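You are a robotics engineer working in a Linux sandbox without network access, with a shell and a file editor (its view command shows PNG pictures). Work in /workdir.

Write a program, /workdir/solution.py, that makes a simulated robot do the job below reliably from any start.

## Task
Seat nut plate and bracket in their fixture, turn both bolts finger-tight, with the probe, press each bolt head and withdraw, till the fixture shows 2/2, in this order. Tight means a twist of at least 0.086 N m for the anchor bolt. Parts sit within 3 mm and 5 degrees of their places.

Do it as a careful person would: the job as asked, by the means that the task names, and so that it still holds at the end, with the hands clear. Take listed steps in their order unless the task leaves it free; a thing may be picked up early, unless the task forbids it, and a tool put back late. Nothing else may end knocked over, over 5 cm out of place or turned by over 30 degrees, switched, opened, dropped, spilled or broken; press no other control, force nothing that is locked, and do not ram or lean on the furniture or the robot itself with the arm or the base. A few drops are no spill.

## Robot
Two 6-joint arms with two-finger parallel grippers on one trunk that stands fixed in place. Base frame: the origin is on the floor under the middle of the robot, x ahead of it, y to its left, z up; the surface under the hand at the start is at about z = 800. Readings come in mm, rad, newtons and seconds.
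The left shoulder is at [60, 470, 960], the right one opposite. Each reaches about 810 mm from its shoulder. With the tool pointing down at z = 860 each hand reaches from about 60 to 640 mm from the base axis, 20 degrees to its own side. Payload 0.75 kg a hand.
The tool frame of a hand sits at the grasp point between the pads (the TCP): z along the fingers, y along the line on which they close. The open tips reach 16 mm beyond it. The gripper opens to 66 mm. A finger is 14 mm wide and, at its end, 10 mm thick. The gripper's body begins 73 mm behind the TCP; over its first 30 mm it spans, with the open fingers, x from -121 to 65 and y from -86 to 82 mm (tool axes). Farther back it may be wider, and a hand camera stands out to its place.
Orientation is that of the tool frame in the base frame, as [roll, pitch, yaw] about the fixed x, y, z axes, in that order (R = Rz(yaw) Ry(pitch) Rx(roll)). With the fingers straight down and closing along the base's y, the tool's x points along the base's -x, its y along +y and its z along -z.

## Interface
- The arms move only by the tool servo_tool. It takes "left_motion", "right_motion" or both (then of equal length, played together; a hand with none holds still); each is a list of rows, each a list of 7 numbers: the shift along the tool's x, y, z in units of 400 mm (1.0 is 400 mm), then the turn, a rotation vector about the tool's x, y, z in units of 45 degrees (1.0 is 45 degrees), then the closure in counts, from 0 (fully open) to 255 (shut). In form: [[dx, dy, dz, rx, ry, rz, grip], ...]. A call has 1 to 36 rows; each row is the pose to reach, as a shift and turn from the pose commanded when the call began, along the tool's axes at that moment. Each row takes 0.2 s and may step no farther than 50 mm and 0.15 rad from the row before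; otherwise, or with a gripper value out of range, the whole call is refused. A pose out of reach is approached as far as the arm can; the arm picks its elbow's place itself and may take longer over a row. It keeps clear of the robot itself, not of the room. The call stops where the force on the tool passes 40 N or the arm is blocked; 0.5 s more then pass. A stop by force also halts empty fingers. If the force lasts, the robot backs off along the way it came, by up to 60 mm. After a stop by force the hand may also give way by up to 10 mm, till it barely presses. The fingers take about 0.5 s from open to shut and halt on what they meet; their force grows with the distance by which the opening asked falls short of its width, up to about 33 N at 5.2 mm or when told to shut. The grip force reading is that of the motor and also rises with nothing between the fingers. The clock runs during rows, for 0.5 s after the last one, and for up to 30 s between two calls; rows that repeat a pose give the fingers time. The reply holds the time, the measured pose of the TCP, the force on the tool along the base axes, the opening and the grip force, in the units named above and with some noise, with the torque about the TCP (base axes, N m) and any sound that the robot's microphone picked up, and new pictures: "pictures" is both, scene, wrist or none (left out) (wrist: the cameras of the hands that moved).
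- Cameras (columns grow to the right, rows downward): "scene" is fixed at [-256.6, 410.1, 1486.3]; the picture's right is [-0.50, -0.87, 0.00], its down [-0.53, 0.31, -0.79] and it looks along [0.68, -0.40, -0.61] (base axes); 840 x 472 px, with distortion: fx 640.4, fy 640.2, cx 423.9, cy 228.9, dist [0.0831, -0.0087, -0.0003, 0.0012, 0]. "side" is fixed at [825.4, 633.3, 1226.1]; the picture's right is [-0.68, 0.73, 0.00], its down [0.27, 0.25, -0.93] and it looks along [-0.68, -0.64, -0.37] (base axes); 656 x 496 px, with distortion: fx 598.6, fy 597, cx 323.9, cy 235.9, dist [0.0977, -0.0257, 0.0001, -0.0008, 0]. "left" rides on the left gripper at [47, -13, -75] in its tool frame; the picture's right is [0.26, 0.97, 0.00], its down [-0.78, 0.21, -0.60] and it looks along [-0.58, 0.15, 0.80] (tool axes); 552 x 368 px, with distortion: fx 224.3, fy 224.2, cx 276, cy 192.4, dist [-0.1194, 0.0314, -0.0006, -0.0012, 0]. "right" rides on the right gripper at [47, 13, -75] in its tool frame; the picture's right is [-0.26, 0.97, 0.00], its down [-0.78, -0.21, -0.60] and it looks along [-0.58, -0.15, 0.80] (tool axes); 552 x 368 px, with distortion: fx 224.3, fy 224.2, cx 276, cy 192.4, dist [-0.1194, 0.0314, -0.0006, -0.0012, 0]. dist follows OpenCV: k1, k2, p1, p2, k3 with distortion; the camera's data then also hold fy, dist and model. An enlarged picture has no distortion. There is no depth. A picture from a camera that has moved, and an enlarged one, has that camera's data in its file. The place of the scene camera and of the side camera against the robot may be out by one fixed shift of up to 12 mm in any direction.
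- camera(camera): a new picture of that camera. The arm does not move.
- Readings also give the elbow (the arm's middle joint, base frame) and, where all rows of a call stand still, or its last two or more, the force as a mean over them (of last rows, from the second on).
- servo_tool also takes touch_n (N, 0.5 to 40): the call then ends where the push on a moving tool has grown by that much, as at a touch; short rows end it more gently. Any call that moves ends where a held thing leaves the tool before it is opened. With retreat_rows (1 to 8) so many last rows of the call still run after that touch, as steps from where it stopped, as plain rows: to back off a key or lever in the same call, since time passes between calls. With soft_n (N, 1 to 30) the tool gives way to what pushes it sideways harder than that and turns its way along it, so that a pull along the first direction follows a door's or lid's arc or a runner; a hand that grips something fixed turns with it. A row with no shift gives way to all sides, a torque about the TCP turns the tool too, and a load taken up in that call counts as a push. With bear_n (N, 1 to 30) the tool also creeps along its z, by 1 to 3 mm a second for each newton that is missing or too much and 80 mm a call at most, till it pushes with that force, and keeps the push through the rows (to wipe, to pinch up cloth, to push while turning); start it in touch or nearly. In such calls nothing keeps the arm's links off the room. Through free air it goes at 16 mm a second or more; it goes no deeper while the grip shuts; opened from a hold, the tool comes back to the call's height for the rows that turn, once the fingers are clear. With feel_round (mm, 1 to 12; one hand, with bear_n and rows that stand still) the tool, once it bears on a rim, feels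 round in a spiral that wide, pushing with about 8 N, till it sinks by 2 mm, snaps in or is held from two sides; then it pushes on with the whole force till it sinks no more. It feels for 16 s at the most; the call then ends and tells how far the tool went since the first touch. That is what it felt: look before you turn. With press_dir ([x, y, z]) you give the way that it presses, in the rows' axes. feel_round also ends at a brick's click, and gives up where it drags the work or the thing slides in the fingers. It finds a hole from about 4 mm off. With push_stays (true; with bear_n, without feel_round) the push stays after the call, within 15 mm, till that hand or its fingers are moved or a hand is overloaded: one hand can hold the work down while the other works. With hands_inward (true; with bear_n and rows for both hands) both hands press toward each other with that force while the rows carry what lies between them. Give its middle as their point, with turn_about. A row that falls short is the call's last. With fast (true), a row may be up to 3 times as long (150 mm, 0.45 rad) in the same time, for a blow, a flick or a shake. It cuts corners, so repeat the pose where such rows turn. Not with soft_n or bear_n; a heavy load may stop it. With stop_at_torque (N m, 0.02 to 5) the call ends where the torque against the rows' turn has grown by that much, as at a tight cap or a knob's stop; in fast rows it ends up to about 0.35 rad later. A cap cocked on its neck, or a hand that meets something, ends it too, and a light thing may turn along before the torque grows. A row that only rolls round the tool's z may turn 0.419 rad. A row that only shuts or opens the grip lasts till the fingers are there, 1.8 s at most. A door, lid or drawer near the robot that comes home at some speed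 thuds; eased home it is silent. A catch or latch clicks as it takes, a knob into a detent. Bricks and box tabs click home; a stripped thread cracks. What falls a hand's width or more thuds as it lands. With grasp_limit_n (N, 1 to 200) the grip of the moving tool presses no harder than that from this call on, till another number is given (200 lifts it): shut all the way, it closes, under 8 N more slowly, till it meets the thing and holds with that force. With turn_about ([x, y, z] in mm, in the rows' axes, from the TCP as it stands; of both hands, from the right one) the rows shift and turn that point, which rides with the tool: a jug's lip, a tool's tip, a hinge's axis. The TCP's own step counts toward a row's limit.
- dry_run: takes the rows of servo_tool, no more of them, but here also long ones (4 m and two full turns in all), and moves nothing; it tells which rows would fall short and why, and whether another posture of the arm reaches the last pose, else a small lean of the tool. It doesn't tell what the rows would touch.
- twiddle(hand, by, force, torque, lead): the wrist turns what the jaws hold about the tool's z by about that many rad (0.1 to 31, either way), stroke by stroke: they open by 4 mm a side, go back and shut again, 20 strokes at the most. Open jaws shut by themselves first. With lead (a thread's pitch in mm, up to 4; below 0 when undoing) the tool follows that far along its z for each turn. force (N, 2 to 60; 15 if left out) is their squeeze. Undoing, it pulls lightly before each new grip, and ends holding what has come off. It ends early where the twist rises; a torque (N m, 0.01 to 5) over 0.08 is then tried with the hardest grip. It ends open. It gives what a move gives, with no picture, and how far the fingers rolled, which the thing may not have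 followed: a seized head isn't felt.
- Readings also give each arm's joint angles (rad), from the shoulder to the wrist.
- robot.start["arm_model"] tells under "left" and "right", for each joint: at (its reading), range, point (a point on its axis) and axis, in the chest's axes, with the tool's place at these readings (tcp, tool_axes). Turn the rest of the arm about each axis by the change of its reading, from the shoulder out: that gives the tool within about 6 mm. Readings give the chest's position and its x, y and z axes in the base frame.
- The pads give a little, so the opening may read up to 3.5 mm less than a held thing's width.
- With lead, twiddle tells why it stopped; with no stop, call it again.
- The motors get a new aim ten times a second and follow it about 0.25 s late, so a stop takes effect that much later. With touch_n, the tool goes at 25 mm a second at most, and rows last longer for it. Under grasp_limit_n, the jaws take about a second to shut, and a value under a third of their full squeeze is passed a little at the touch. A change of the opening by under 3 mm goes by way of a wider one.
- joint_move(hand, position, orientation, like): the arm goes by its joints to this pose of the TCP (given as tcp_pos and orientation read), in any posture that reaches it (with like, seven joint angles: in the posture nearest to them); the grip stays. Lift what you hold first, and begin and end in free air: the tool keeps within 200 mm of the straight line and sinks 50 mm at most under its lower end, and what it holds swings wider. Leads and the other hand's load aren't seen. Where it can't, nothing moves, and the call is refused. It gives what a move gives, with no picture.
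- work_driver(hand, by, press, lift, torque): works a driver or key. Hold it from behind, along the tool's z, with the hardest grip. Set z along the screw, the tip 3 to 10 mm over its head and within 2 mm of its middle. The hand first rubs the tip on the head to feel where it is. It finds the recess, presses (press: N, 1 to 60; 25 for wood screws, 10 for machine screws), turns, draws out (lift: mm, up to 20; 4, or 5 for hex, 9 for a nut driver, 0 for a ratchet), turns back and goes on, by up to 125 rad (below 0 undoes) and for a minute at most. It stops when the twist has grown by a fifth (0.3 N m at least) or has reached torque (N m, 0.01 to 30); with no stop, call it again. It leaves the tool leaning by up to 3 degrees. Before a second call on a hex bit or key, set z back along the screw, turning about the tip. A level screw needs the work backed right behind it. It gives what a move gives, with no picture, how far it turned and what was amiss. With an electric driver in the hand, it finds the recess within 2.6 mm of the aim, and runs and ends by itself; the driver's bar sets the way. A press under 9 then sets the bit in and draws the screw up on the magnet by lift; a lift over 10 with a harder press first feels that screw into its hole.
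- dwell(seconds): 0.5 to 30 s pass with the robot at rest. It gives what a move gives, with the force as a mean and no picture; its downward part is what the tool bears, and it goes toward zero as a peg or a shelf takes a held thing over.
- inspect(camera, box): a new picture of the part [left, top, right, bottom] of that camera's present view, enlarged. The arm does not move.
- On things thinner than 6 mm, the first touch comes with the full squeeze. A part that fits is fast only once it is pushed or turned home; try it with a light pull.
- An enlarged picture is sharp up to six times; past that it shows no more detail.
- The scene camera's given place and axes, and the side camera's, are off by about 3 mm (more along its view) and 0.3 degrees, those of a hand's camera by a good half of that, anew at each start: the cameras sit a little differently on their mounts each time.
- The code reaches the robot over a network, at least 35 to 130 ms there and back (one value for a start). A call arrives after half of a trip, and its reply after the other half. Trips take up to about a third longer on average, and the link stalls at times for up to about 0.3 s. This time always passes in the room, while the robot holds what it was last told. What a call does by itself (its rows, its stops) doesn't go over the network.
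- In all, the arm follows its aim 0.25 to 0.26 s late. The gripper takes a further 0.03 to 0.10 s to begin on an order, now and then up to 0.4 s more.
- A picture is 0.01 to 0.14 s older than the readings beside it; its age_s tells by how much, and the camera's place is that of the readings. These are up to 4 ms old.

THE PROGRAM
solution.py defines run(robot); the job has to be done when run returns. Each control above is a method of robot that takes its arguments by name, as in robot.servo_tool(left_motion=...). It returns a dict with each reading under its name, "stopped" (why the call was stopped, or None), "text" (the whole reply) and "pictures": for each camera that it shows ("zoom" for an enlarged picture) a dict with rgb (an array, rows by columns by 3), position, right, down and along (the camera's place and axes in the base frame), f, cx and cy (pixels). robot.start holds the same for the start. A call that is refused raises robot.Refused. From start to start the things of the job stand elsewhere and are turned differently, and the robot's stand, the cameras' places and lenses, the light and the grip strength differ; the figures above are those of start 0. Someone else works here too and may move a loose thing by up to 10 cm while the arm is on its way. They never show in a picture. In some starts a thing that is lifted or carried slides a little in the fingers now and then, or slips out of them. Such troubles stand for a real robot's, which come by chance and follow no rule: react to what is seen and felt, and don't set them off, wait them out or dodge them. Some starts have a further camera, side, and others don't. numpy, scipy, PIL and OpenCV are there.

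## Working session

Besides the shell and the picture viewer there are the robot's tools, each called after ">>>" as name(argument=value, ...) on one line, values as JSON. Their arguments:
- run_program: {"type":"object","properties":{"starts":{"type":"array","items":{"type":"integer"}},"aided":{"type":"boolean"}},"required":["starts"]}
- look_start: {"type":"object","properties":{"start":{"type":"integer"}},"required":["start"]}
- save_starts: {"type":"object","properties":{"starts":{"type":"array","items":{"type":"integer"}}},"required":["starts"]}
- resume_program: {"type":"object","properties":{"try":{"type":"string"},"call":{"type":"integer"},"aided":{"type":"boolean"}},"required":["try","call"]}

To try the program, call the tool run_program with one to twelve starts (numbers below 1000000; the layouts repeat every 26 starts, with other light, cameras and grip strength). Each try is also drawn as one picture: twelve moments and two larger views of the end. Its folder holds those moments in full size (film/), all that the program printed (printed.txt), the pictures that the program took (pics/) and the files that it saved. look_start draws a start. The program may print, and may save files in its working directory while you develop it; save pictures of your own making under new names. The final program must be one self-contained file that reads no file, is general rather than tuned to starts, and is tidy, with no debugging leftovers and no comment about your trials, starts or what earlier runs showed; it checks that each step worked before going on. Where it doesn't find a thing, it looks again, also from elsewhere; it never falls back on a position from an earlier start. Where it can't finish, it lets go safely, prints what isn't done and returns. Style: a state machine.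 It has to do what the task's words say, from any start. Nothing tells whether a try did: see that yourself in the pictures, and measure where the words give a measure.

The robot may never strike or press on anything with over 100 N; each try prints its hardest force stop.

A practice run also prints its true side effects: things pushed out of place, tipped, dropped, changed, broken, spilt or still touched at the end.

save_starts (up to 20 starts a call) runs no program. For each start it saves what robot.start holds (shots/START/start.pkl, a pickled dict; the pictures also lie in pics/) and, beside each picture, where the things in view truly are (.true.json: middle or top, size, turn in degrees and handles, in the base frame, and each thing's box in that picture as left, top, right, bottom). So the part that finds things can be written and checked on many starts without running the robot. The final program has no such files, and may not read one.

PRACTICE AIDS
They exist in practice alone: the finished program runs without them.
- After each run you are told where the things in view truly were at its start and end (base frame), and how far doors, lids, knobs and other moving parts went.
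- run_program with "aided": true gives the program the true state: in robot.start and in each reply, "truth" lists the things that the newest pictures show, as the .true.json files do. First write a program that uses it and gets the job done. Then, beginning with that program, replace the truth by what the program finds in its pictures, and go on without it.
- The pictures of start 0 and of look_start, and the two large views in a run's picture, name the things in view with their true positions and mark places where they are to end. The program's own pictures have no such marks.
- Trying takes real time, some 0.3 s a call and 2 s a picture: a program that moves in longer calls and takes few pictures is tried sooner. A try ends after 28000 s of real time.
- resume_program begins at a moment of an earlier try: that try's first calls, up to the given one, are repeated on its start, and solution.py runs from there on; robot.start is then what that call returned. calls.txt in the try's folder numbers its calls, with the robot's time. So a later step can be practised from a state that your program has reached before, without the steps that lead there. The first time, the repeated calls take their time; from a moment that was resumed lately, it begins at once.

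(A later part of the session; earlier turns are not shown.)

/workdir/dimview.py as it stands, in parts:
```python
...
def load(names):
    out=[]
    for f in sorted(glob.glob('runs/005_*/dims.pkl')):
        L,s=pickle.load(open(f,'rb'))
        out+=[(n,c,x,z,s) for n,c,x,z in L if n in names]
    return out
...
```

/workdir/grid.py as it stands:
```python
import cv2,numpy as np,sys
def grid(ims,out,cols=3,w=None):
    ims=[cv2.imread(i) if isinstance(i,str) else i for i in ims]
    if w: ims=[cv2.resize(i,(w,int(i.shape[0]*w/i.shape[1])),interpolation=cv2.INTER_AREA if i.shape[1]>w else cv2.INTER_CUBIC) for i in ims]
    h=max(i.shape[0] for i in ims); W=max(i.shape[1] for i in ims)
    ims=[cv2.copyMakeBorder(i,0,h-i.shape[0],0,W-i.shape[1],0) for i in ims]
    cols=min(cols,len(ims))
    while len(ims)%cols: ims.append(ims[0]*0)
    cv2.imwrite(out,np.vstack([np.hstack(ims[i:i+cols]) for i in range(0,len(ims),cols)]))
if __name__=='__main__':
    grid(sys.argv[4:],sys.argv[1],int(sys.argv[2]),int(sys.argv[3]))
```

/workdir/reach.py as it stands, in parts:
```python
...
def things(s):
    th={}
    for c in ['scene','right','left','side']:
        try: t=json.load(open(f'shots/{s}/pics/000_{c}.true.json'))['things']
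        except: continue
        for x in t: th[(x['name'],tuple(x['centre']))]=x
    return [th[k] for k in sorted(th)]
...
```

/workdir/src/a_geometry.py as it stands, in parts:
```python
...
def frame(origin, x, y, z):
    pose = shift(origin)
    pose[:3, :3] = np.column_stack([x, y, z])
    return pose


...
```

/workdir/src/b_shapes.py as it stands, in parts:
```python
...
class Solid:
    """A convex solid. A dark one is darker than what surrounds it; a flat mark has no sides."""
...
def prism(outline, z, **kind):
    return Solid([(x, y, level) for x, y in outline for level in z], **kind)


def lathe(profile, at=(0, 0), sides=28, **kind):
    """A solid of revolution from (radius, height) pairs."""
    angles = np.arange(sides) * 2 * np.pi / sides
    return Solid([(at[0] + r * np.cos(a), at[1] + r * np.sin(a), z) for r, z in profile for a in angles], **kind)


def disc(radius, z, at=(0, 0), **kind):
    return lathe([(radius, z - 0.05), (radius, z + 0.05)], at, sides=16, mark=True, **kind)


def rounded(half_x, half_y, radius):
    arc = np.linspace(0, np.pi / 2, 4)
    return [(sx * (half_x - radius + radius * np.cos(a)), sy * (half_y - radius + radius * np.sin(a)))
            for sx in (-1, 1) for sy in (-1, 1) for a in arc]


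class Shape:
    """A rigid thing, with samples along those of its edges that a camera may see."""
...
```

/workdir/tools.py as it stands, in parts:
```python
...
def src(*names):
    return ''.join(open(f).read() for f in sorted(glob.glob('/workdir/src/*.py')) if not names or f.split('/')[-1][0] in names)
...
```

```bash
cd /workdir && cat src/d_view.py tools.py dev.py m3.py m4.py m10.py
```

```text
# ---------------------------------------------------------------- pictures and fitting shapes to them

class Fit:
    """A pose found in a picture, how much of the shape's outline supports it, and how well it is pinned down."""

    def __init__(self, pose, support=0.0, seen=0.0, information=np.zeros((6, 6))):
        self.pose, self.support, self.seen, self.information = pose, support, seen, information


class View:
    """An undistorted picture, its camera's pose, and what is known to block its sight."""

    def __init__(self, picture, camera=None, blockers=()):
        self.rgb = np.ascontiguousarray(picture['rgb'])
        self.f, self.centre = picture['f'], np.array([picture['cx'], picture['cy']])
        self.size = np.array(self.rgb.shape[1::-1])
        self.camera = self.given_camera(picture) if camera is None else camera
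        self.blockers = list(blockers)
        self._slopes, self._responses = {}, {}

    @staticmethod
    def given_camera(picture):
        camera = frame(picture['position'], picture['right'], picture['down'], picture['along'])
        return shift(camera[:3, 3]) @ turn(rotation_vector(camera))

    @property
    def eye(self):
        return self.camera[:3, 3]

    def project(self, points):
        local = carry(inverse(self.camera), points)
        return self.centre + self.f * local[..., :2] / np.maximum(local[..., 2:], 1e-3)

    def ray(self, pixel):
        flat = (np.asarray(pixel, float) - self.centre) / self.f
        return np.concatenate([flat, np.ones_like(flat[..., :1])], axis=-1) @ self.camera[:3, :3].T

    def on_level(self, pixel, z):
        ray = self.ray(pixel)
        return self.eye + ray * (z - self.eye[2]) / ray[..., 2:]

    def scale(self, point):
        """Pixels to the millimetre at a point."""
        return self.f / max((point - self.eye) @ self.camera[:3, 2], 10.0)

    def shows(self, points, border=2):
        points = np.atleast_2d(points)
        pixels = self.project(points)
        shown = ((pixels > border) & (pixels < self.size - 1 - border)).all(axis=1)
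        for shape, pose, margin in self.blockers:
            back = inverse(pose)
            shown[shown] = ~shape.hides(carry(back, self.eye), carry(back, points[shown]), margin)
        return shown

    def outline(self, shape, pose):
        """The shape's visible edge samples: points, pixels, outward normals, weights, darkness; and their share."""
        points, tangents, outward, lengths, dark = shape.visible_edges(carry(inverse(pose), self.eye))
        points, tangents, outward = carry(pose, points), tangents @ pose[:3, :3].T, outward @ pose[:3, :3].T
        pixels = self.project(points)
        along = self.project(points + 0.1 * tangents) - pixels
        normals = unit(along[:, ::-1] * [1, -1])
        normals *= np.where(((self.project(points + 0.1 * outward) - pixels) * normals).sum(axis=1) < 0, -1, 1)[:, None]
        weights = lengths * np.linalg.norm(np.cross(tangents, unit(points - self.eye)), axis=1)
        shown = self.shows(points)
        return (points[shown], pixels[shown], normals[shown], weights[shown], dark[shown],
                weights[shown].sum() / max(weights.sum(), 1e-9))

    def slopes(self, blur):
        if blur not in self._slopes:
            smooth = cv2.GaussianBlur(np.sqrt(self.rgb.astype(np.float32) + 12) * 22, (0, 0), blur)
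            self._slopes[blur] = [cv2.Scharr(smooth, cv2.CV_32F, *order, scale=(blur + 0.6) / 32) for order in ((1, 0), (0, 1))]
        return self._slopes[blur]

    @staticmethod
    def edge_strength(dx, dy, nx, ny):
        """How strongly the colour changes across a direction and not along it, and whether it gets lighter."""
        across, along = dx * nx + dy * ny, dx * ny - dy * nx
        strength = np.sqrt((across ** 2).mean(axis=-1)) - np.sqrt((along ** 2).mean(axis=-1))
        return np.maximum(strength, 0), across.sum(axis=-1) > 0

    def responses(self, shrink):
        """Edge maps for 16 signed directions, on a picture made smaller by `shrink`."""
        if shrink not in self._responses:
            dx, dy = (slope[::shrink, ::shrink] for slope in self.slopes(max(0.8, 0.5 * shrink)))
            rising, falling = [], []
            for angle in np.arange(8) * np.pi / 8:
                strength, lighter = self.edge_strength(dx, dy, np.float32(np.cos(angle)), np.float32(np.sin(angle)))
                strength = strength ** 2 / (strength ** 2 + 20)
                for maps, side in ((rising, lighter), (falling, ~lighter)):
                    wide = cv2.dilate(strength * side, np.ones((3, 3), np.uint8))
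                    maps.append(0.5 * (wide + strength * side))
            self._responses[shrink] = rising + falling
        return self._responses[shrink]

    def search(self, shape, poses, reach, grain, level=False):
        """Tries each pose at every shift in the picture of up to `reach` mm; gives the best of each, best first."""
        scale = self.scale(carry(poses[0], shape.middle))
        shrink = int(np.clip(round(grain * scale), 1, 8))
        radius = int(min(reach * scale, self.size.max()) / shrink) + 1
        signed = [np.pad(m, radius + 1) for m in self.responses(shrink)]
        either = [np.maximum(a, b) for a, b in zip(signed[:8], signed[8:])] * 2
        found, width = [], 2 * radius + 1
        for pose in poses:
            _, pixels, normals, weights, dark, share = self.outline(shape, pose)
            if len(pixels) < 8:
                continue
            total = np.zeros((width, width), np.float32)
            bins = np.round(np.arctan2(normals[:, 1], normals[:, 0]) * 8 / np.pi).astype(int) % 16
            for (u, v), index, weight, is_dark in zip(np.round(pixels / shrink).astype(int) + 1, bins, weights, dark):
                total += (signed if is_dark else either)[index][v:v + width, u:u + width] * np.float32(weight)
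            _, best, _, place = cv2.minMaxLoc(total)
            middle = carry(pose, shape.middle)
            pixel = self.project(middle) + (np.array(place) - radius) * shrink
            moved = self.on_level(pixel, middle[2]) if level else self.eye + unit(self.ray(pixel)) * length(middle - self.eye)
            found.append(Fit(shift(moved - middle) @ pose, best / weights.sum(), share))
        return sorted(found, key=lambda fit: -fit.support)

    def edges_near(self, pixels, normals, dark, reach):
        """The edges within `reach` pixels of each sample, along its normal: their offsets and strengths."""
        blur = 0.8 if reach < 8 else 1.3
        steps = np.arange(-np.ceil(reach) - 1, np.ceil(reach) + 1.5)
        grid = (pixels[:, None] + normals[:, None] * steps[:, None]).astype(np.float32)
        dx, dy = (cv2.remap(slope, grid, None, cv2.INTER_LINEAR) for slope in self.slopes(blur))
        strength, lighter = self.edge_strength(dx, dy, normals[:, 0, None, None], normals[:, 1, None, None])
        strength = strength * (lighter | (dark[:, None] == 0))
        before, here, after = strength[:, :-2], strength[:, 1:-1], strength[:, 2:]
        offsets = steps[1:-1] + 0.5 * (after - before) / np.maximum(2 * here - before - after, 1e-6)
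        peak = (here >= before) & (here > after)
        return np.where(peak, offsets, 0), np.where(peak, here, 0)

    def refine(self, shape, pose, expected, doubt, reach=2.5):
        """Pulls a pose onto the edges within `reach` mm, held to the expected pose as far as its covariance says."""
        scale = self.scale(carry(pose, shape.middle))
        prior, tight = np.linalg.inv(doubt), max(0.8, 0.2 * scale)
        for width in np.geomspace(max(reach * scale / 1.5, tight), tight, 5):
            points, pixels, normals, weights, dark, share = self.outline(shape, pose)
            if len(points) < 8:
                return Fit(pose)
            offsets, strengths = self.edges_near(pixels, normals, dark, 2.5 * width)
            sure = strengths ** 2 / (strengths ** 2 + 12)
            local = carry(inverse(self.camera), points)
            pull = np.c_[normals, -(normals * local[:, :2]).sum(axis=1) / local[:, 2]] * self.f / local[:, 2:]
            pull = pull @ self.camera[:3, :3].T
            jacobian = np.c_[pull, np.cross(points - pose[:3, 3], pull)]
            twist, error = np.zeros(6), twist_between(expected, pose)
            for _ in range(5):
                near = np.exp(-0.5 * ((offsets - (jacobian @ twist)[:, None]) / width) ** 2)
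                votes = sure * (strengths + 10) / 20 * near
                trust = votes.sum(axis=1) / (votes.sum(axis=1) + 0.15)
                target = (votes * offsets).sum(axis=1) / (votes.sum(axis=1) + 1e-9)
                weight = trust * weights / weights.sum() * 60 * share / width ** 2
                information = jacobian.T @ (jacobian * weight[:, None])
                twist = np.linalg.solve(information + prior, jacobian.T @ (weight * target) - prior @ error)
            pose = nudged(pose, twist)
        near = np.exp(-0.5 * ((offsets - (jacobian @ twist)[:, None]) / (1.3 * width)) ** 2)
        return Fit(pose, float((sure * near).max(axis=1) @ weights / weights.sum()), share, information)
import glob,pickle
def src(*names):
    return ''.join(open(f).read() for f in sorted(glob.glob('/workdir/src/*.py')) if not names or f.split('/')[-1][0] in names)
from grid import grid
import cv2,numpy as np
def draw(view,items,k=1.0,text=None):
    im=cv2.resize(view.rgb[:,:,::-1],None,fx=k,fy=k,interpolation=cv2.INTER_CUBIC)
    for n,(shape,pose) in enumerate(items):
        _,px,nr,w,dark,_=view.outline(shape,pose)
        for p,d in zip(px,dark):
            cv2.circle(im,tuple(np.round(((p+.5)*k-.5)*16).astype(int).tolist()),14,[(0,0,255),(0,200,0),(255,0,255),(255,128,0)][n%4],-1,cv2.LINE_AA,4)
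    if text: cv2.putText(im,text,(5,22),0,.7,(0,0,0),4); cv2.putText(im,text,(5,22),0,.7,(0,255,255),1)
    return im
def rect(view,pose,xr,yr,k=5,gridmm=10):
    xs=np.arange(xr[0],xr[1],1/k); ys=np.arange(yr[1],yr[0],-1/k)
    P=np.stack([*np.meshgrid(xs,ys),np.zeros((len(ys),len(xs)))],-1)@pose[:3,:3].T+pose[:3,3]
    im=cv2.remap(view.rgb[:,:,::-1],view.project(P).astype(np.float32),None,cv2.INTER_CUBIC)
    o=im.copy()
    for x in range(int(np.ceil(xr[0]/gridmm))*gridmm,int(xr[1]),gridmm):
        u=int(round((x-xr[0])*k)); cv2.line(o,(u,0),(u,9999),(0,0,255),1); cv2.putText(im,str(x),(u+2,12),0,.4,(255,0,0),1);cv2.putText(o,str(x),(u+2,12),0,.4,(255,0,0),1)
    for y in range(int(np.ceil(yr[0]/gridmm))*gridmm,int(yr[1]),gridmm):
        v=int(round((yr[1]-y)*k)); cv2.line(o,(0,v),(9999,v),(0,0,255),1); cv2.putText(im,str(y),(2,v-2),0,.4,(255,0,0),1);cv2.putText(o,str(y),(2,v-2),0,.4,(255,0,0),1)
    return cv2.addWeighted(im,.65,o,.35,0)
import numpy as np, pickle
from scipy.spatial.transform import Rotation as Rot
def rv(v): return Rot.from_rotvec(v).as_matrix()
def logR(R): return Rot.from_matrix(R).as_rotvec()
DOWN=np.diag([-1.,1,-1])
def down(yaw,tilt=0): return rv([0,0,np.radians(yaw)])@DOWN@rv([0,np.radians(tilt),0])
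class Dev:
    def __init__(s,robot):
        s.r=robot; s.last=robot.start; s.log=[]; s.grip={'left':0,'right':0}
        s.cmd={h:s.pose(h) for h in('left','right')}
    def pose(s,h): return np.array(s.last[h+'_tcp_pos']),Rot.from_euler('xyz',s.last[h+'_orientation']).as_matrix()
    def note(s,r,tag=''):
        if 'left_tcp_pos' in r or 'right_tcp_pos' in r: s.last={**s.last,**r}
        s.log.append(dict(tag=tag,reply=r,last={k:v for k,v in s.last.items() if k not in('pictures','truth')},cmd=dict(s.cmd)))
        return r
    def go(s,h,p,R=None,step=30,hold=0,grip=None,tag='go',**kw):
        p0,R0=s.cmd[h]; p=np.array(p,float); R=R0 if R is None else R
        if grip is not None: s.grip[h]=grip
        d=R0.T@(p-p0); w=logR(R0.T@R)
        n=int(max(1,np.ceil(np.linalg.norm(d)/step),np.ceil(np.linalg.norm(w)/.12)))
        rows=[[*(d*k/n/400),*(w*k/n/(np.pi/4)),s.grip[h]] for k in range(1,n+1)]
        rows+=[rows[-1]]*hold
        r=s.r.servo_tool(**{h+'_motion':[[float(x) for x in q] for q in rows]},**kw)
        s.cmd[h]=(p,R); s.note(r,tag)
        pm,Rm=s.pose(h)
        if r['stopped']: s.cmd[h]=(pm,Rm)
        print(tag,h,'t',r['t'],'cmd',p.round(1),'err',(pm-p).round(1),np.degrees(logR(Rm@R.T)).round(1),'F',r[h+'_force'],'gap',r[h+'_finger_gap'],r['stopped'])
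        return r
    def pic(s,c,tag=''): return s.note(s.r.camera(camera=c),tag)
    def zoom(s,c,box,tag=''): return s.note(s.r.inspect(camera=c,box=[int(b) for b in box]),tag)
    def save(s): pickle.dump(s.log,open('log.pkl','wb'))
from dimfit import *
def fixture(h=12,nx=-17.5,nl=50.8,nw=12.8,wt=4,et=5,al=35,nh=7,px1=-25.5,px2=-7.5,py=70,rr=11,rh=14,pr=4,p1=8,p2=16,tr=2,d0=37.5,d1=65.5,dy=60,dh=88,sx=57.5,sy=95,sr=5,sh=1,l0=-62,l1=-51,ly=55,sz0=58,sz1=80,sw=50,hx=67.5,hy=105):
    s=[box((-hx,hx),(-hy,hy),(0,h)),box((d0,d1),(-dy,dy),(h,dh)),box((l0,l1),(-ly,ly),(h-.05,h+.05),dark=True,mark=True),box((d0-.05,d0+.05),(-sw,sw),(sz0,sz1),dark=True,mark=True)]
    for g,px in((1,px1),(-1,px2)):
        s+=[box((nx-nw-wt,nx+nw+wt),(g*nl,g*(nl+et)),(h,h+nh),dark=True,creases=False),lathe([(rr,h),(rr,h+rh)],(px,g*py),dark=True),lathe([(pr,h+rh),(pr,h+rh+p1),(tr,h+rh+p2)],(px,g*py),16)]
        for k in(1,-1):
            s+=[box((nx+k*nw,nx+k*(nw+wt)),(g*al,g*nl),(h,h+nh),dark=True,creases=False),lathe([(sr,h),(sr,h+sh)],(k*sx,g*sy),16,dark=True,creases=False)]
    return Shape(s,3)
import inspect
def defaults(f): return {k:float(v.default) for k,v in inspect.signature(f).parameters.items()}
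if __name__=='__main__':
    V,T=setup(['bracket fixture','nest'],fixture(),lambda x:shift(x['centre'][0],x['centre'][1],800))
    P,T=dimfit(fixture,defaults(fixture),V,T,spread(6,.3),fixed=('hy','h'),iters=6)
    show(V,fixture(**P),T,[0,1,3,4,5,11],'v/a.png')
from dimfit import *
from m3 import defaults
import sys
def bracket(hx=31,hy=85,c=12,t=3,f0=27,f1=31,fy=80.5,fz0=13.5,ty=40,tz=20,ty1=24,top=38,bx=-7,by=30,br=6.3,p1=-15,p2=3,py=70,pr=4.8,ry=52,rw=2.3,r0=-20.5,sz0=19,sz1=29.5,sw=13):
    s=[prism([(-hx,-hy+c),(-hx+c,-hy),(hx-3,-hy),(hx,-hy+3),(hx,hy-3),(hx-3,hy),(-hx+c,hy),(-hx,hy-c)],(0,t))]
    s+=[Solid([(x,g*y,z) for x in(f0,f1) for g in(1,-1) for y,z in pr_]) for pr_ in (((fy,t),(fy,fz0),(ty,tz)),((ty,tz-.01),(ty1,top)))]
    s+=[disc(br,t,(bx,g*by)) for g in(1,-1)]+[disc(pr,t,(p1,py)),disc(pr,t,(p2,-py))]
    s+=[box((r0,f0),(y-rw,y+rw),(t-.05,t+.05),mark=True) for y in(-ry,0,ry)]
    s+=[Solid([(x+e,y,(sz0+sz1)/2+z) for e in(-.05,.05) for y,z in rounded(sw,(sz1-sz0)/2,4.5)],mark=True) for x in(f0,f1)]
    return Shape(s,3)
def plate(hx=12,hy=50,h=14,by=30,br=5.3):
    return Shape([prism(rounded(hx,hy,2.5),(0,h))]+[disc(br,h,(0,g*by)) for g in(1,-1)],2.5)
def bolt(r=4.8,L=16,fr=11,ft=1.3,f2=2.2,r2=7.5,af=7.5,top=26,ch=1):
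    return Shape([lathe([(r-.7,0),(r,.8),(r,L)],sides=20),lathe([(fr,L),(fr,L+ft),(r2,L+f2)]),lathe([(af/np.cos(np.pi/6),L+f2-.5),(af/np.cos(np.pi/6),top-ch/2)],sides=6)],1.2)
def probe(r0=12,z0=26,r1=9,z1=30,z2=64,z3=70,r3=16,z4=76,z5=150,rc=17,z6=176,rt=14,top=180,b0=42,b1=53,r2=10.5):
    return Shape([lathe([(r0,0),(r0,z0),(r1,z1)],dark=True),lathe([(r1,z1),(r1,b0)],dark=True),lathe([(r1+.3,b0),(r1+.3,b1)]),lathe([(r1,b1),(r1,z2)],dark=True),lathe([(r2,z2),(r3,z3),(r3,z4)]),lathe([(r3,z4),(r3,z5)],dark=True),lathe([(rc,z5),(rc,z6),(rt,top)])],3)
def holder(hx=35,hy=35,t=8,ro=19,ri=15,top=55,s=27,sr=4.5,l0=-32,l1=-22,ly=19):
    return Shape([box((-hx,hx),(-hy,hy),(0,t),dark=True),lathe([(ro,t),(ro,top)]),disc(ri,top),box((l0,l1),(-ly,ly),(t-.05,t+.05),mark=True)],3)
def block(hx=16,hy=40,h=22,by=20,br=5.6):
    return Shape([prism(rounded(hx,hy,3),(0,h))]+[disc(br,h,(0,g*by),dark=True) for g in(1,-1)],2.5)
flat=lambda x:shift(x['centre'][0],x['centre'][1],800)@turn(Z*(x['yaw']+90)*DEG) if x['tilt']==0 else None
jobs={'bracket':(bracket,'anchor bracket',flat,('hy',),(0,)),'plate':(plate,'nut plate',flat,(),(0,)),'bolt':(bolt,'anchor bolt',flat,('top',),(0,15,30,45)),
'probe':(probe,'probe',flat,('top',),(0,)),'holder':(holder,'holder',lambda x:shift(x['centre'][0]+42,x['centre'][1]-190,800),(),(0,)),'block':(block,'bolt block',flat,(),(0,))}
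if __name__=='__main__':
  ims=[]
  for n in sys.argv[1:]:
    f,name,pf,fixed,yaws=jobs[n]
    V,T=setup([name],f(),pf,yaws=yaws)
    P,T=dimfit(f,defaults(f),V,T,spread(6,[.3,.3,10 if n=='bolt' else 1]),fixed=fixed,iters=6)
    if n=='holder': print([(t[:3,3]-[x['centre'][0],x['centre'][1],800]).round() for t,(_,_,x,_,_) in zip(T,load([name]))])
    ims+=[draw(V[i],[(f(**P),T[i])],1,str(i))[:472,:656] if V[i].size[0]<700 else draw(V[i],[(f(**P),T[i])],1,str(i))[:472,92:748] for i in (1,2,3,5)]
  grid(ims,'v/a.png',4,470)
from dimfit import *
def tcp(last,h): return frame(last[h+'_tcp_pos'],*Rotation.from_euler('xyz',last[h+'_orientation']).as_matrix().T)
def fingers(gap=66,xa=9.2,xb=-.8,t0=1.6,zt=15.2,xc=19.4,xd=-18.3,t1=23.4,xs=19.5,zs=-50,rs=8.7,ts=25.7,y0=.3,y1=4.8):
    s=[]
    for g in(1,-1):
        s.append(Solid([(x,g*(gap/2+y),z) for xx,ys,z in(((xa,xb),(y0,t0),zt),((xc,xd),(y1,t1),-36)) for x in xx for y in ys],dark=True,creases=False))
    return Shape(s,1.5)
from m3 import defaults
P=defaults(fingers); del P['gap']
D=[]
for s in (4,9,22):
    log=pickle.load(open(f'runs/006_start{s}/log.pkl','rb'))
    for h in('left','right'):
        d=[]
        for l in log:
            if 'zoom' in l['reply'].get('pictures',{}) and 'z'+h in l['tag'] and l['last'][h+'_finger_gap']>20:
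                v=View(l['reply']['pictures']['zoom']); v.camera=inverse(tcp(l['last'],h))@v.camera; d.append((v,l['last'][h+'_finger_gap']))
        D.append(d)
O=np.zeros((6,3))
for k,d in enumerate(D):
    v,g=d[0]; S=fingers(g,**P); f=v.search(S,[np.eye(4)],7,.4)[0]; O[k]=v.refine(S,f.pose,np.eye(4),spread(2,.05),3).pose[:3,3]
keys=['xb','t0','xc','xd','t1','y0','y1']
for it,wd in enumerate((1,.7,.5,.4,.3,.3,.2,.2)):
    n=len(keys); H=np.eye(n+18)*.05; b=np.zeros(n+18); cache={}
    for k,d in enumerate(D):
        for v,g in d:
            S,Sp=fingers(g,**P),[fingers(g,**{**P,q:P[q]+.02}) for q in keys]; T=shift(O[k])
            pts,px,nr,w,dark,_=v.outline(S,T); keep=pts[:,2]>-25; pts,px,nr,w,dark=[a[keep] for a in(pts,px,nr,w,dark)]
            width=max(1,wd*v.f/100); off,st=v.edges_near(px,nr,dark,2.5*width)
            votes=st**2/(st**2+400)*(st+10)/20*np.exp(-.5*(off/width)**2)
            tr=votes.sum(1)/(votes.sum(1)+.3); tg=(votes*off).sum(1)/(votes.sum(1)+1e-9)
            J=np.zeros((len(pts),n+18))
            for j,s in enumerate(Sp):
                q=carry(T,s.edges[:,:3]); dd,i=cKDTree(q).query(pts); J[:,j]=np.where(dd<.06,((v.project(q[i])-px)*nr).sum(1)/.02,0)
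            for j in range(3): J[:,n+3*k+j]=((v.project(pts+.02*np.eye(3)[j])-px)*nr).sum(1)/.02
            W=(tr*w/width**2*.2)[:,None]; H+=J.T@(J*W); b+=(J*W).T@tg
    x=np.linalg.solve(H,b)
    for q,e in zip(keys,x): P[q]+=e
    O+=x[n:].reshape(6,3)
print(', '.join(f'{k}={P[k]:.2f}' for k in P)); print(O.round(2))
S=fingers(66,**P); o=[]
for s in range(40):
    d=pickle.load(open(f'shots/{s}/start.pkl','rb'))
    for h in('left','right'):
        p=dict(d['pictures'][h]); K=np.array([[p['f'],0,p['cx']],[0,p['fy'],p['cy']],[0,0,1]]); K2=K.copy(); K2[1,1]=p['f']
        p['rgb']=cv2.undistort(p['rgb'],K,p['dist'],None,K2); v=View(p); v.camera=inverse(tcp(d,h))@v.camera
        f=v.search(S,[np.eye(4)],6,.4)[0]; f=v.refine(S,f.pose,np.eye(4),spread(3,.1),3); o.append(f.pose[:3,3])
o=np.array(o); print(o.mean(0),o.std(0),o[::2].mean(0),o[1::2].mean(0)); print(o[[8,9,18,19,44,45]].round(2))
```

```bash
cd /workdir && cat reach.py prog.py && python reach.py | head -60 && python - <<'E'
import pickle
d=pickle.load(open('shots/0/start.pkl','rb'))
print(d.keys())
print(d['arm_model'])
print(d['text'][:3000])
E
```

```text
import json,glob,pickle,numpy as np
def things(s):
    th={}
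    for c in ['scene','right','left','side']:
        try: t=json.load(open(f'shots/{s}/pics/000_{c}.true.json'))['things']
        except: continue
        for x in t: th[(x['name'],tuple(x['centre']))]=x
    return [th[k] for k in sorted(th)]
if __name__=='__main__':
  for s in range(26):
    T=things(s); out=f'{s:2d} '
    for n in ('bracket fixture','nut plate','anchor bracket','anchor bolt','probe'):
        for x in T:
            if x['name']==n:
                c=np.array(x['centre'])
                if n=='bracket fixture': c=c-[20,0,0]
                out+=f"{n[-7:]:>7} L{np.hypot(c[0]-60,c[1]-470):3.0f} R{np.hypot(c[0]-60,c[1]+470):3.0f}{'*' if x['tilt'] else ' '}|"
    print(out)
def run(robot):
    d=Dev(robot)
    d.go('right',[300,-400,1100],down(0))
    h='left'
    for h,p in (('left',[330,620,900]),('right',[330,-400,900])):
        d.go(h,[p[0],p[1],1060],down(0))
        d.go(h,p,down(0,0),hold=1)
        for g in (0,80,160,220,255):
            d.go(h,p,grip=g,hold=4,tag=f'grip{g}')
            d.zoom(h,[0,0,552,368],tag=f'{h}{g}'); d.zoom(h,[170,90,380,230],tag=f'z{h}{g}')
    h='left'
    d.go(h,[330,620,850],hold=2,grip=160)
    r=d.go(h,[330,620,790],step=2,touch_n=5,tag='touch'); print(r['text'])
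    d.zoom(h,[170,90,380,230],tag='touch')
    r=robot.dwell(seconds=1); print(r['text'])
    d.go(h,[330,620,900])
    d.save()
 0 fixture L431 R670 |t plate L335 R842 |bracket L443 R870 |or bolt L487 R534*|or bolt L649 R440 |  probe L512 R731 |
 1 fixture L581 R565 |t plate L446 R664 |bracket L410 R812 |or bolt L525 R528 |or bolt L710 R601 |  probe L838 R481 |
 2 fixture L581 R564 |t plate L455 R598 |bracket L405 R824 |or bolt L826 R332 |or bolt L895 R475 |  probe L824 R402 |
 3 fixture L512 R581 |t plate L388 R640 |bracket L312 R845 |or bolt L580 R446 |or bolt L646 R568 |  probe L526 R739 |
 4 fixture L471 R625 |t plate L272 R821 |bracket L382 R894 |or bolt L508 R505 |or bolt L588 R516 |  probe L635 R606 |
 5 fixture L512 R581 |t plate L310 R756 |bracket L404 R804 |or bolt L738 R339 |or bolt L741 R402 |  probe L462 R571 |
 6 fixture L573 R635 |t plate L524 R812 |bracket L411 R907 |or bolt L487 R623 |or bolt L700 R581 |  probe L800 R405 |
 7 fixture L598 R495 |t plate L394 R661 |bracket L469 R742 |or bolt L841 R447 |or bolt L753 R513 |  probe L703 R557 |
 8 fixture L431 R670 |t plate L581 R661 |bracket L388 R935 |or bolt L689 R390 |or bolt L575 R527 |  probe L665 R463 |
 9 fixture L471 R625 |t plate L339 R703 |bracket L384 R916 |or bolt L616 R508 |or bolt L541 R722 |  probe L703 R373 |
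10 fixture L361 R762 |t plate L280 R915 |bracket L389 R1039 |or bolt L483 R643 |or bolt L469 R806 |  probe L587 R476 |
11 fixture L555 R537 |t plate L493 R525 |bracket L375 R847 |or bolt L820 R278 |or bolt L840 R431 |  probe L548 R690 |
12 fixture L554 R537 |t plate L383 R692 |bracket L420 R806 |or bolt L625 R400 |or bolt L816 R307 |  probe L842 R357 |
13 fixture L610 R595 |t plate L392 R852 |bracket L517 R837 |or bolt L503 R719*|or bolt L743 R596 |  probe L864 R468 |
14 fixture L431 R670 |t plate L276 R856 |bracket L365 R937 |or bolt L365 R659 |or bolt L609 R615 |  probe L574 R669 |
15 fixture L688 R416 |t plate L510 R753 |bracket L600 R598 |or bolt L830 R342 |or bolt L780 R532 |  probe L852 R483 |
16 fixture L755 R418 |t plate L594 R515 |bracket L572 R691 |or bolt L858 R515 |or bolt L987 R481 |  probe L756 R338 |
17 fixture L651 R558 |t plate L422 R791 |bracket L541 R835 |or bolt L553 R635 |or bolt L771 R473 |  probe L775 R554*|
18 fixture L512 R581 |t plate L330 R733 |bracket L363 R873 |or bolt L500 R717 |or bolt L802 R463 |  probe L654 R567 |
19 fixture L688 R416 |t plate L577 R607 |bracket L412 R713 |or bolt L939 R318 |or bolt L738 R566 |  probe L529 R500 |
20 fixture L688 R416 |t plate L484 R602 |bracket L527 R663 |or bolt L580 R446 |or bolt L949 R307 |  probe L778 R506 |
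21 fixture L471 R625 |t plate L318 R758 |bracket L316 R874 |or bolt L723 R429 |or bolt L542 R716 |  probe L691 R369 |
22 fixture L431 R670 |t plate L301 R742 |bracket L281 R923 |or bolt L543 R480 |or bolt L681 R484 |  probe L584 R668 |
23 fixture L471 R625 |t plate L319 R812 |bracket L471 R835 |or bolt L387 R735 |or bolt L727 R574 |  probe L750 R480 |
24 fixture L573 R635 |t plate L420 R756 |bracket L470 R952 |or bolt L783 R403*|or bolt L686 R555 |  probe L581 R819 |
25 fixture L431 R670 |t plate L366 R823 |bracket L251 R995 |or bolt L696 R462 |or bolt L510 R778 |  probe L524 R724*|
dict_keys(['stopped', 'text', 't', 'left_tcp_pos', 'left_orientation', 'left_force', 'left_moment', 'left_finger_gap', 'left_grasp_force', 'left_joint angles', 'left_elbow', 'right_tcp_pos', 'right_orientation', 'right_force', 'right_moment', 'right_finger_gap', 'right_grasp_force', 'right_joint angles', 'right_elbow', 'chest position', 'chest axes', 'pictures', 'arm_model'])
{'left': {'at': [0.64001, -0.11083, 0.0, 1.30638, 0.00192, 1.95459, 0.64054], 'range': [[-3.05433, 3.05433], [-1.81514, 1.22173], [0.0, 0.0], [0.03491, 3.10669], [-3.05433, 3.05433], [-1.8326, 2.19911], [-3.05433, 3.05433]], 'point': [[60.0, 470.0, -48.0], [60.0, 470.0, 0.0], [60.0, 470.0, 0.0], [80.8, 454.5, 304.7], [230.1, 343.4, 378.1], [304.7, 287.8, 414.7], [303.9, 288.2, 310.0]], 'axis': [[0.0, 0.0, -1.0], [0.5972, 0.8021, 0.0], [0.0, 0.0, 0.0], [0.5972, 0.8021, 0.0], [-0.7463, 0.5556, -0.3666], [0.5978, 0.8017, -0.0018], [0.0078, -0.0036, 1.0]], 'slides': [False, False, False, False, False, False, False], 'tcp': [303.2, 288.5, 215.0], 'tool_axes': [[-1.0, -0.0007, 0.007], [-0.0006, 1.0, 0.0036], [-0.007, 0.0036, -1.0]]}, 'right': {'at': [1.11788, 0.75957, 0.0, 0.43598, 0.00105, 1.9621, 1.11631], 'range': [[-3.05433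, 3.05433], [-1.81514, 1.22173], [0.0, 0.0], [0.03491, 3.10669], [-3.05433, 3.05433], [-1.8326, 2.19911], [-3.05433, 3.05433]], 'point': [[60.0, -470.0, -48.1], [60.0, -470.0, 0.0], [60.0, -470.0, 0.0], [169.3, -245.4, 176.5], [250.7, -78.1, 249.8], [291.4, 5.6, 286.4], [290.6, 4.1, 181.7]], 'axis': [[0.0, 0.0, 1.0], [-0.8992, 0.4376, 0.0], [0.0, 0.0, 0.0], [-0.8992, 0.4376, 0.0], [0.4072, 0.8366, 0.3664], [-0.8993, 0.4372, 0.001], [-0.0079, -0.0141, -0.9999]], 'slides': [False, False, False, False, False, False, False], 'tcp': [289.9, 2.8, 86.7], 'tool_axes': [[-1.0, -0.0011, 0.0072], [-0.0012, 0.9999, -0.0141], [-0.0071, -0.0141, -0.9999]]}}
t: 0.0
left_tcp_pos: [303.2, 288.4, 1174.9]
left_orientation: [3.138, -0.007, 3.141]
left_force: [0.3, -0.5, 0.7]
left_moment: [0.04, 0.05, 0.04]
left_finger_gap: 66.0
left_grasp_force: 0.0
left_joint angles: [0.641, -0.112, 0.0, 1.307, 0.002, 1.955, 0.641]
left_elbow: [82.0, 450.2, 1265.1]
right_tcp_pos: [290.0, 2.6, 1046.7]
right_orientation: [-3.128, -0.007, -3.14]
right_force: [0.8, 0.3, 0.8]
right_moment: [-0.04, -0.05, -0.04]
right_finger_gap: 65.8
right_grasp_force: 0.0
right_joint angles: [1.117, 0.759, 0.0, 0.436, 0.002, 1.962, 1.117]
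right_elbow: [168.8, -246.2, 1138.4]
chest position: [0.1, 0.0, 960.0]
chest axes: [[1.0, -0.0002, 0.0], [0.0002, 1.0, 0.0], [0.0, 0.0, 1.0]]
```

View /workdir/start0/pics/000_scene.png

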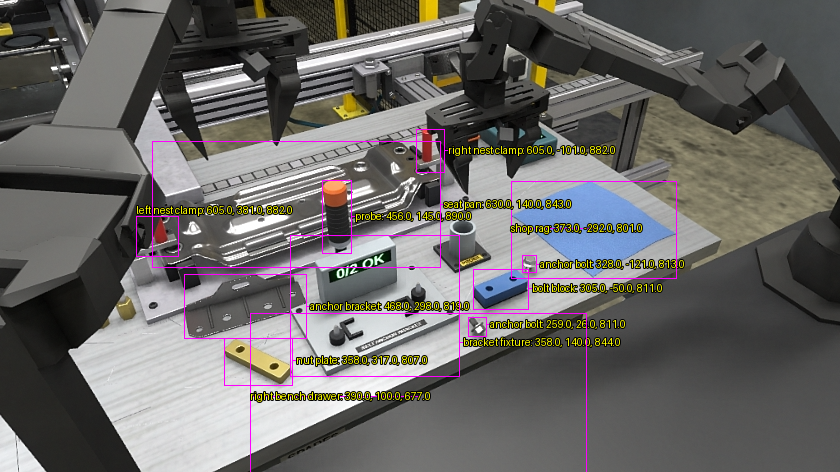

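```bash
cd /workdir && cat > src/c_models.py <<'E'


# ---------------------------------------------------------------- the things of the job, each standing on z = 0

TABLE = 800.0
DECK, REST = 12.0, 26.0                         # heights of the fixture's plate and of the bracket's rests
NEST_X, HOLE_Y = -17.8, 30.0                    # the two bolt holes, on the fixture
PINS = ((-25.9, 70.0), (-7.9, -70.0))
BRACKET_X, SHEET = -10.8, 2.2                   # the seated bracket's origin, and its thickness
SHANK, BOLT_TOP, PITCH = 16.0, 26.0, 1.5
SCREEN = ((38.8, 50.0, 82.4), (38.8, -50.0, 82.4), (38.8, -50.0, 60.5), (38.8, 50.0, 60.5))


def fixture_shape(loaded=False):
    solids = [box((-67.3, 67.3), (-105, 105), (0, DECK)), box((38.8, 66), (-59.3, 59.3), (DECK, 87)),
              box((-61.4, -50.5), (-55, 55), (DECK - 0.05, DECK + 0.05), dark=True, mark=True),
              box((38.75, 38.85), (-50, 50), (60.5, 82.4), dark=True, mark=True)]
    black = dict(dark=True, creases=False)
    for side, pin in zip((1, -1), PINS):
        solids += [lathe([(4, REST), (4, REST + 11), (1.8, REST + 16.8)], pin, 16)]
        solids += [lathe([(5, DECK), (5, DECK + 1)], (x, side * 95.2), 16, **black) for x in (-57.6, 57.6)]
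        if not loaded:
            solids += [lathe([(10.8, DECK), (10.8, REST - 0.4)], pin, dark=True),
                       box((NEST_X - 16.7, NEST_X + 16.7), (side * 50.9, side * 55.7), (DECK, 18.8), **black)]
            solids += [box((NEST_X + k * 12.9, NEST_X + k * 16.7), (side * 34.4, side * 50.9), (DECK, 18.8), **black)
                       for k in (1, -1)]
    return Shape(solids, 3)


def bracket_shape():
    half = [(-31, 73), (-19, 85), (28, 85), (31, 82)]
    solids = [prism(half + [(x, -y) for x, y in half], (0, SHEET))]
    solids += [Solid([(x, side * y, z) for x in (28, 31) for side in (1, -1) for y, z in outline])
               for outline in (((80, SHEET), (80, 13.6), (40, 19.7)), ((40, 19.69), (24, 37.8)))]
    solids += [disc(6.3, SHEET, (NEST_X - BRACKET_X, y)) for y in (-HOLE_Y, HOLE_Y)]
    solids += [disc(4.8, SHEET, (x - BRACKET_X, y)) for x, y in PINS]
    solids += [box((-21, 28), (y - 1.9, y + 1.9), (SHEET - 0.05, SHEET + 0.05), mark=True) for y in (-52.2, 0, 52.2)]
    solids += [Solid([(x + e, y, 24.4 + z) for e in (-0.05, 0.05) for y, z in rounded(13, 5.4, 4.5)], mark=True)
               for x in (28, 31)]
    return Shape(solids, 3)


def finger_shape(gap):
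    """Both fingers, in the tool's frame."""
    levels = (((8.7, -1.3), (0, 1.7), 15.5), ((18.8, -19.4), (5, 24.4), -36))
    return Shape([Solid([(x, side * (gap / 2 + y), z) for xs, ys, z in levels for x in xs for y in ys],
                        dark=True, creases=False) for side in (1, -1)], 1.5)


FIXTURE, LOADED_FIXTURE, BRACKET = fixture_shape(), fixture_shape(loaded=True), bracket_shape()
PLATE = Shape([prism(rounded(11.9, 50, 2.5), (0, 14))] + [disc(6.1, 14, (0, y)) for y in (-HOLE_Y, HOLE_Y)], 2.5)
BOLT = Shape([lathe([(4.2, 0), (4.9, 0.8), (4.9, SHANK)], sides=20),
              lathe([(11, SHANK), (11, SHANK + 1.2), (7.5, SHANK + 2.3)]),
              lathe([(8.08, SHANK + 1.8), (8.08, BOLT_TOP - 0.5)], sides=6)], 1.2)
PROBE = Shape([lathe([(13, 0), (13, 26), (9, 30)], dark=True), lathe([(9, 30), (9, 42)], dark=True),
               lathe([(9.3, 42), (9.3, 57)]), lathe([(9, 57), (9, 68)], dark=True),
               lathe([(10.5, 68), (17, 79), (17, 85)]), lathe([(16, 85), (16, 153)], dark=True),
               lathe([(17, 153), (17, 176), (14, 180)])], 3)
HOLDER = Shape([box((-35, 35), (-35, 35), (0, 7.8), dark=True), lathe([(21.1, 7.8), (21.1, 58.3)]), disc(17.3, 58.3),
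                box((-33.3, -23.1), (-20, 20), (7.75, 7.85), mark=True)], 3)
BLOCK = Shape([prism(rounded(16, 40, 3), (0, 21.8))] + [disc(5.8, 21.8, (0, y), dark=True) for y in (-22, 22)], 2.5)
E
cat > t1.py <<'E'
from tools import *
exec(src('a','b','c','d'))
from reach import things
def tcp(last,h): return frame(last[h+'_tcp_pos'],*Rotation.from_euler('xyz',last[h+'_orientation']).as_matrix().T)
log=pickle.load(open('runs/004_start22/log.pkl','rb'))
for l in log:
    r=l['reply']; print(l['tag'],[ (k,v['rgb'].shape,round(v['f'])) for k,v in r.get('pictures',{}).items()], l['last']['left_tcp_pos'],np.round(l['last']['left_joint angles'],2))
print([x for x in things(22) if 'fixture' in x['name']])
E
python t1.py
```

```text
go [] [275.4, 223.0, 1153.1] [ 0.85 -0.05  0.    1.32  0.    1.89  0.85]
go [] [298.3, 199.6, 1056.4] [ 0.85 -0.    0.    1.59  0.    1.55  0.84]
 [('left', (368, 552, 3), 224)] [298.3, 199.6, 1056.4] [ 0.85 -0.    0.    1.59  0.    1.55  0.84]
 [('zoom', (372, 552, 3), 199)] [298.3, 199.6, 1056.4] [ 0.85 -0.    0.    1.59  0.    1.55  0.84]
go [] [301.5, 170.4, 1005.0] [ 0.89  0.09  0.    1.64 -0.    1.4   0.89]
 [('zoom', (372, 552, 3), 199)] [301.5, 170.4, 1005.0] [ 0.89  0.09  0.    1.64 -0.    1.4   0.89]
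 [('zoom', (372, 552, 3), 402)] [301.5, 170.4, 1005.0] [ 0.89  0.09  0.    1.64 -0.    1.4   0.89]
go [] [292.9, 139.6, 943.9] [0.96 0.2  0.   1.7  0.   1.22 0.96]
 [('zoom', (372, 552, 3), 199)] [292.9, 139.6, 943.9] [0.96 0.2  0.   1.7  0.   1.22 0.96]
 [('zoom', (372, 552, 3), 402)] [292.9, 139.6, 943.9] [0.96 0.2  0.   1.7  0.   1.22 0.96]
go [] [290.6, 137.5, 1014.5] [ 1.2   0.03  0.    1.78 -0.53  1.19  1.36]
 [('zoom', (372, 552, 3), 199)] [290.6, 137.5, 1014.5] [ 1.2   0.03  0.    1.78 -0.53  1.19  1.36]
 [('zoom', (372, 552, 3), 402)] [290.6, 137.5, 1014.5] [ 1.2   0.03  0.    1.78 -0.53  1.19  1.36]
go [] [299.6, 202.0, 1020.4] [ 0.84  0.01  0.    1.7  -0.    1.44  0.05]
 [('zoom', (372, 552, 3), 199)] [299.6, 202.0, 1020.4] [ 0.84  0.01  0.    1.7  -0.    1.44  0.05]
 [('zoom', (372, 552, 3), 402)] [299.6, 202.0, 1020.4] [ 0.84  0.01  0.    1.7  -0.    1.44  0.05]
go [] [299.3, 201.0, 1020.5] [ 0.84  0.01  0.    1.69 -0.    1.44 -0.73]
 [('zoom', (372, 552, 3), 199)] [299.3, 201.0, 1020.5] [ 0.84  0.01  0.    1.69 -0.    1.44 -0.73]
 [('zoom', (372, 552, 3), 402)] [299.3, 201.0, 1020.5] [ 0.84  0.01  0.    1.69 -0.    1.44 -0.73]
go [] [329.0, 119.8, 1042.6] [ 0.92  0.28  0.    1.25  0.    1.6  -0.66]
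 [('zoom', (372, 552, 3), 199)] [329.0, 119.8, 1042.6] [ 0.92  0.28  0.    1.25  0.    1.6  -0.66]
 [('zoom', (372, 552, 3), 402)] [329.0, 119.8, 1042.6] [ 0.92  0.28  0.    1.25  0.    1.6  -0.66]
go [] [331.1, 81.5, 1040.7] [0.96 0.42 0.   1.06 0.   1.67 0.96]
 [('zoom', (372, 552, 3), 199)] [331.1, 81.5, 1040.7] [0.96 0.42 0.   1.06 0.   1.67 0.96]
 [('zoom', (372, 552, 3), 402)] [331.1, 81.5, 1040.7] [0.96 0.42 0.   1.06 0.   1.67 0.96]
go [] [330.6, 80.8, 1040.7] [0.96 0.42 0.   1.05 0.   1.67 2.  ]
 [('zoom', (372, 552, 3), 199)] [330.6, 80.8, 1040.7] [0.96 0.42 0.   1.05 0.   1.67 2.  ]
 [('zoom', (372, 552, 3), 402)] [330.6, 80.8, 1040.7] [0.96 0.42 0.   1.05 0.   1.67 2.  ]
go [] [300.8, 137.2, 1031.2] [ 0.95  0.19  0.    1.42 -0.    1.56  0.94]
 [('zoom', (372, 552, 3), 199)] [300.8, 137.2, 1031.2] [ 0.95  0.19  0.    1.42 -0.    1.56  0.94]
 [('zoom', (372, 552, 3), 402)] [300.8, 137.2, 1031.2] [ 0.95  0.19  0.    1.42 -0.    1.56  0.94]
go [] [281.8, 140.3, 904.1] [ 0.98  0.23  0.    1.8  -0.    1.1   0.98]
 [('zoom', (372, 552, 3), 199)] [281.8, 140.3, 904.1] [ 0.98  0.23  0.    1.8  -0.    1.1   0.98]
 [('zoom', (372, 552, 3), 402)] [281.8, 140.3, 904.1] [ 0.98  0.23  0.    1.8  -0.    1.1   0.98]
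go [] [280.4, 142.6, 947.9] [ 0.98  0.19  0.    1.7  -0.    1.28  0.98]
small [] [280.8, 141.9, 948.6] [ 0.98  0.19  0.    1.7  -0.    1.28  0.98]
small [] [280.9, 141.3, 949.2] [ 0.98  0.19  0.    1.7  -0.    1.28  0.98]
small [] [281.2, 141.4, 950.2] [ 0.98  0.19  0.    1.69 -0.    1.28  0.98]
small [] [282.1, 141.2, 951.1] [ 0.98  0.19  0.    1.69 -0.    1.28  0.98]
small [] [282.3, 141.1, 951.4] [ 0.98  0.19  0.    1.69 -0.    1.28  0.98]
small [] [282.3, 141.0, 951.6] [ 0.98  0.19  0.    1.69 -0.    1.28  0.98]
small [] [281.9, 140.9, 951.8] [ 0.98  0.19  0.    1.69 -0.    1.28  0.98]
small [] [281.5, 140.7, 951.9] [ 0.98  0.19  0.    1.69 -0.    1.28  0.98]
small [] [279.9, 139.8, 951.9] [ 0.98  0.19  0.    1.69 -0.    1.28  0.98]
small [] [279.8, 139.8, 952.0] [ 0.98  0.19  0.    1.69 -0.    1.28  0.98]
small [] [278.9, 139.3, 952.1] [ 0.99  0.19  0.    1.69 -0.    1.28  0.99]
small [] [277.8, 139.0, 952.7] [ 0.99  0.19  0.    1.69 -0.    1.28  0.99]
small [] [277.7, 139.1, 952.8] [ 0.99  0.19  0.    1.69 -0.    1.28  0.99]
small [] [277.7, 139.1, 952.9] [ 0.99  0.19  0.    1.69 -0.    1.28  0.99]
small [] [277.8, 139.2, 953.0] [ 0.99  0.19  0.    1.69 -0.    1.28  0.99]
small [] [277.9, 139.2, 953.2] [ 0.99  0.19  0.    1.69 -0.    1.28  0.99]
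small [] [278.8, 139.8, 953.2] [ 0.99  0.19  0.    1.69 -0.    1.28  0.99]
small [] [279.0, 140.2, 953.1] [ 0.99  0.19  0.    1.69 -0.    1.28  0.98]
small [] [279.7, 141.3, 953.3] [ 0.98  0.18  0.    1.69 -0.    1.28  0.98]
small [] [279.7, 141.5, 953.3] [ 0.98  0.18  0.    1.7  -0.    1.28  0.98]
small [] [279.6, 141.7, 953.2] [ 0.98  0.18  0.    1.7  -0.    1.28  0.98]
small [] [279.6, 141.8, 953.2] [ 0.98  0.18  0.    1.7  -0.    1.28  0.98]
small [] [279.6, 141.8, 953.3] [ 0.98  0.18  0.    1.7  -0.    1.28  0.98]
small [] [279.6, 141.8, 953.5] [ 0.98  0.18  0.    1.7  -0.    1.28  0.98]
small [] [279.6, 141.5, 953.7] [ 0.98  0.18  0.    1.7  -0.    1.28  0.98]
small [] [279.7, 140.9, 954.3] [ 0.98  0.18  0.    1.69 -0.    1.28  0.98]
small [] [280.1, 139.5, 955.8] [ 0.98  0.18  0.    1.69 -0.    1.28  0.98]
small [] [280.2, 139.2, 956.3] [ 0.98  0.18  0.    1.69 -0.    1.28  0.98]
small [] [280.0, 139.0, 956.4] [ 0.99  0.18  0.    1.69 -0.    1.28  0.98]
small [] [280.0, 138.9, 956.6] [ 0.99  0.18  0.    1.69 -0.    1.28  0.98]
small [] [280.1, 138.9, 956.6] [ 0.99  0.18  0.    1.69 -0.    1.28  0.98]
small [] [280.1, 139.0, 956.7] [ 0.99  0.18  0.    1.69 -0.    1.28  0.98]
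small [] [280.9, 139.3, 956.8] [ 0.98  0.18  0.    1.69 -0.    1.28  0.98]
small [] [280.6, 139.8, 956.9] [ 0.98  0.18  0.    1.69 -0.    1.29  0.98]
small [] [280.2, 140.4, 956.9] [ 0.98  0.18  0.    1.68 -0.    1.29  0.98]
small [] [280.2, 140.4, 957.1] [ 0.98  0.18  0.    1.68 -0.    1.29  0.98]
small [] [280.3, 140.4, 957.3] [ 0.98  0.18  0.    1.68 -0.    1.29  0.98]
small [] [280.3, 140.3, 957.4] [ 0.98  0.18  0.    1.68 -0.    1.29  0.98]
small [] [280.3, 140.2, 957.4] [ 0.98  0.18  0.    1.68 -0.    1.29  0.98]
small [] [280.5, 139.9, 957.4] [ 0.98  0.18  0.    1.68 -0.    1.29  0.98]
small [] [280.6, 139.3, 957.5] [ 0.98  0.18  0.    1.68 -0.    1.29  0.98]
small [] [280.8, 139.6, 956.6] [ 0.98  0.18  0.    1.69 -0.    1.28  0.98]
small [] [280.8, 139.6, 956.1] [ 0.98  0.18  0.    1.69 -0.    1.28  0.98]
small [] [280.8, 139.5, 955.9] [ 0.98  0.18  0.    1.69 -0.    1.28  0.98]
small [] [280.7, 139.7, 955.8] [ 0.98  0.18  0.    1.69 -0.    1.28  0.98]
small [] [280.7, 139.8, 955.7] [ 0.98  0.18  0.    1.69 -0.    1.28  0.98]
small [] [280.6, 139.9, 955.7] [ 0.98  0.18  0.    1.69 -0.    1.28  0.98]
small [] [280.4, 140.2, 956.0] [ 0.98  0.18  0.    1.69 -0.    1.28  0.98]
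[{'name': 'bracket fixture', 'centre': [358.0, 140.0, 844.0], 'size': [210.0, 135.0, 88.0], 'yaw': -90.0, 'tilt': 0, 'foot_top_z': [800.0, 888.0], 'box': [344, 252, 448, 345]}]
```

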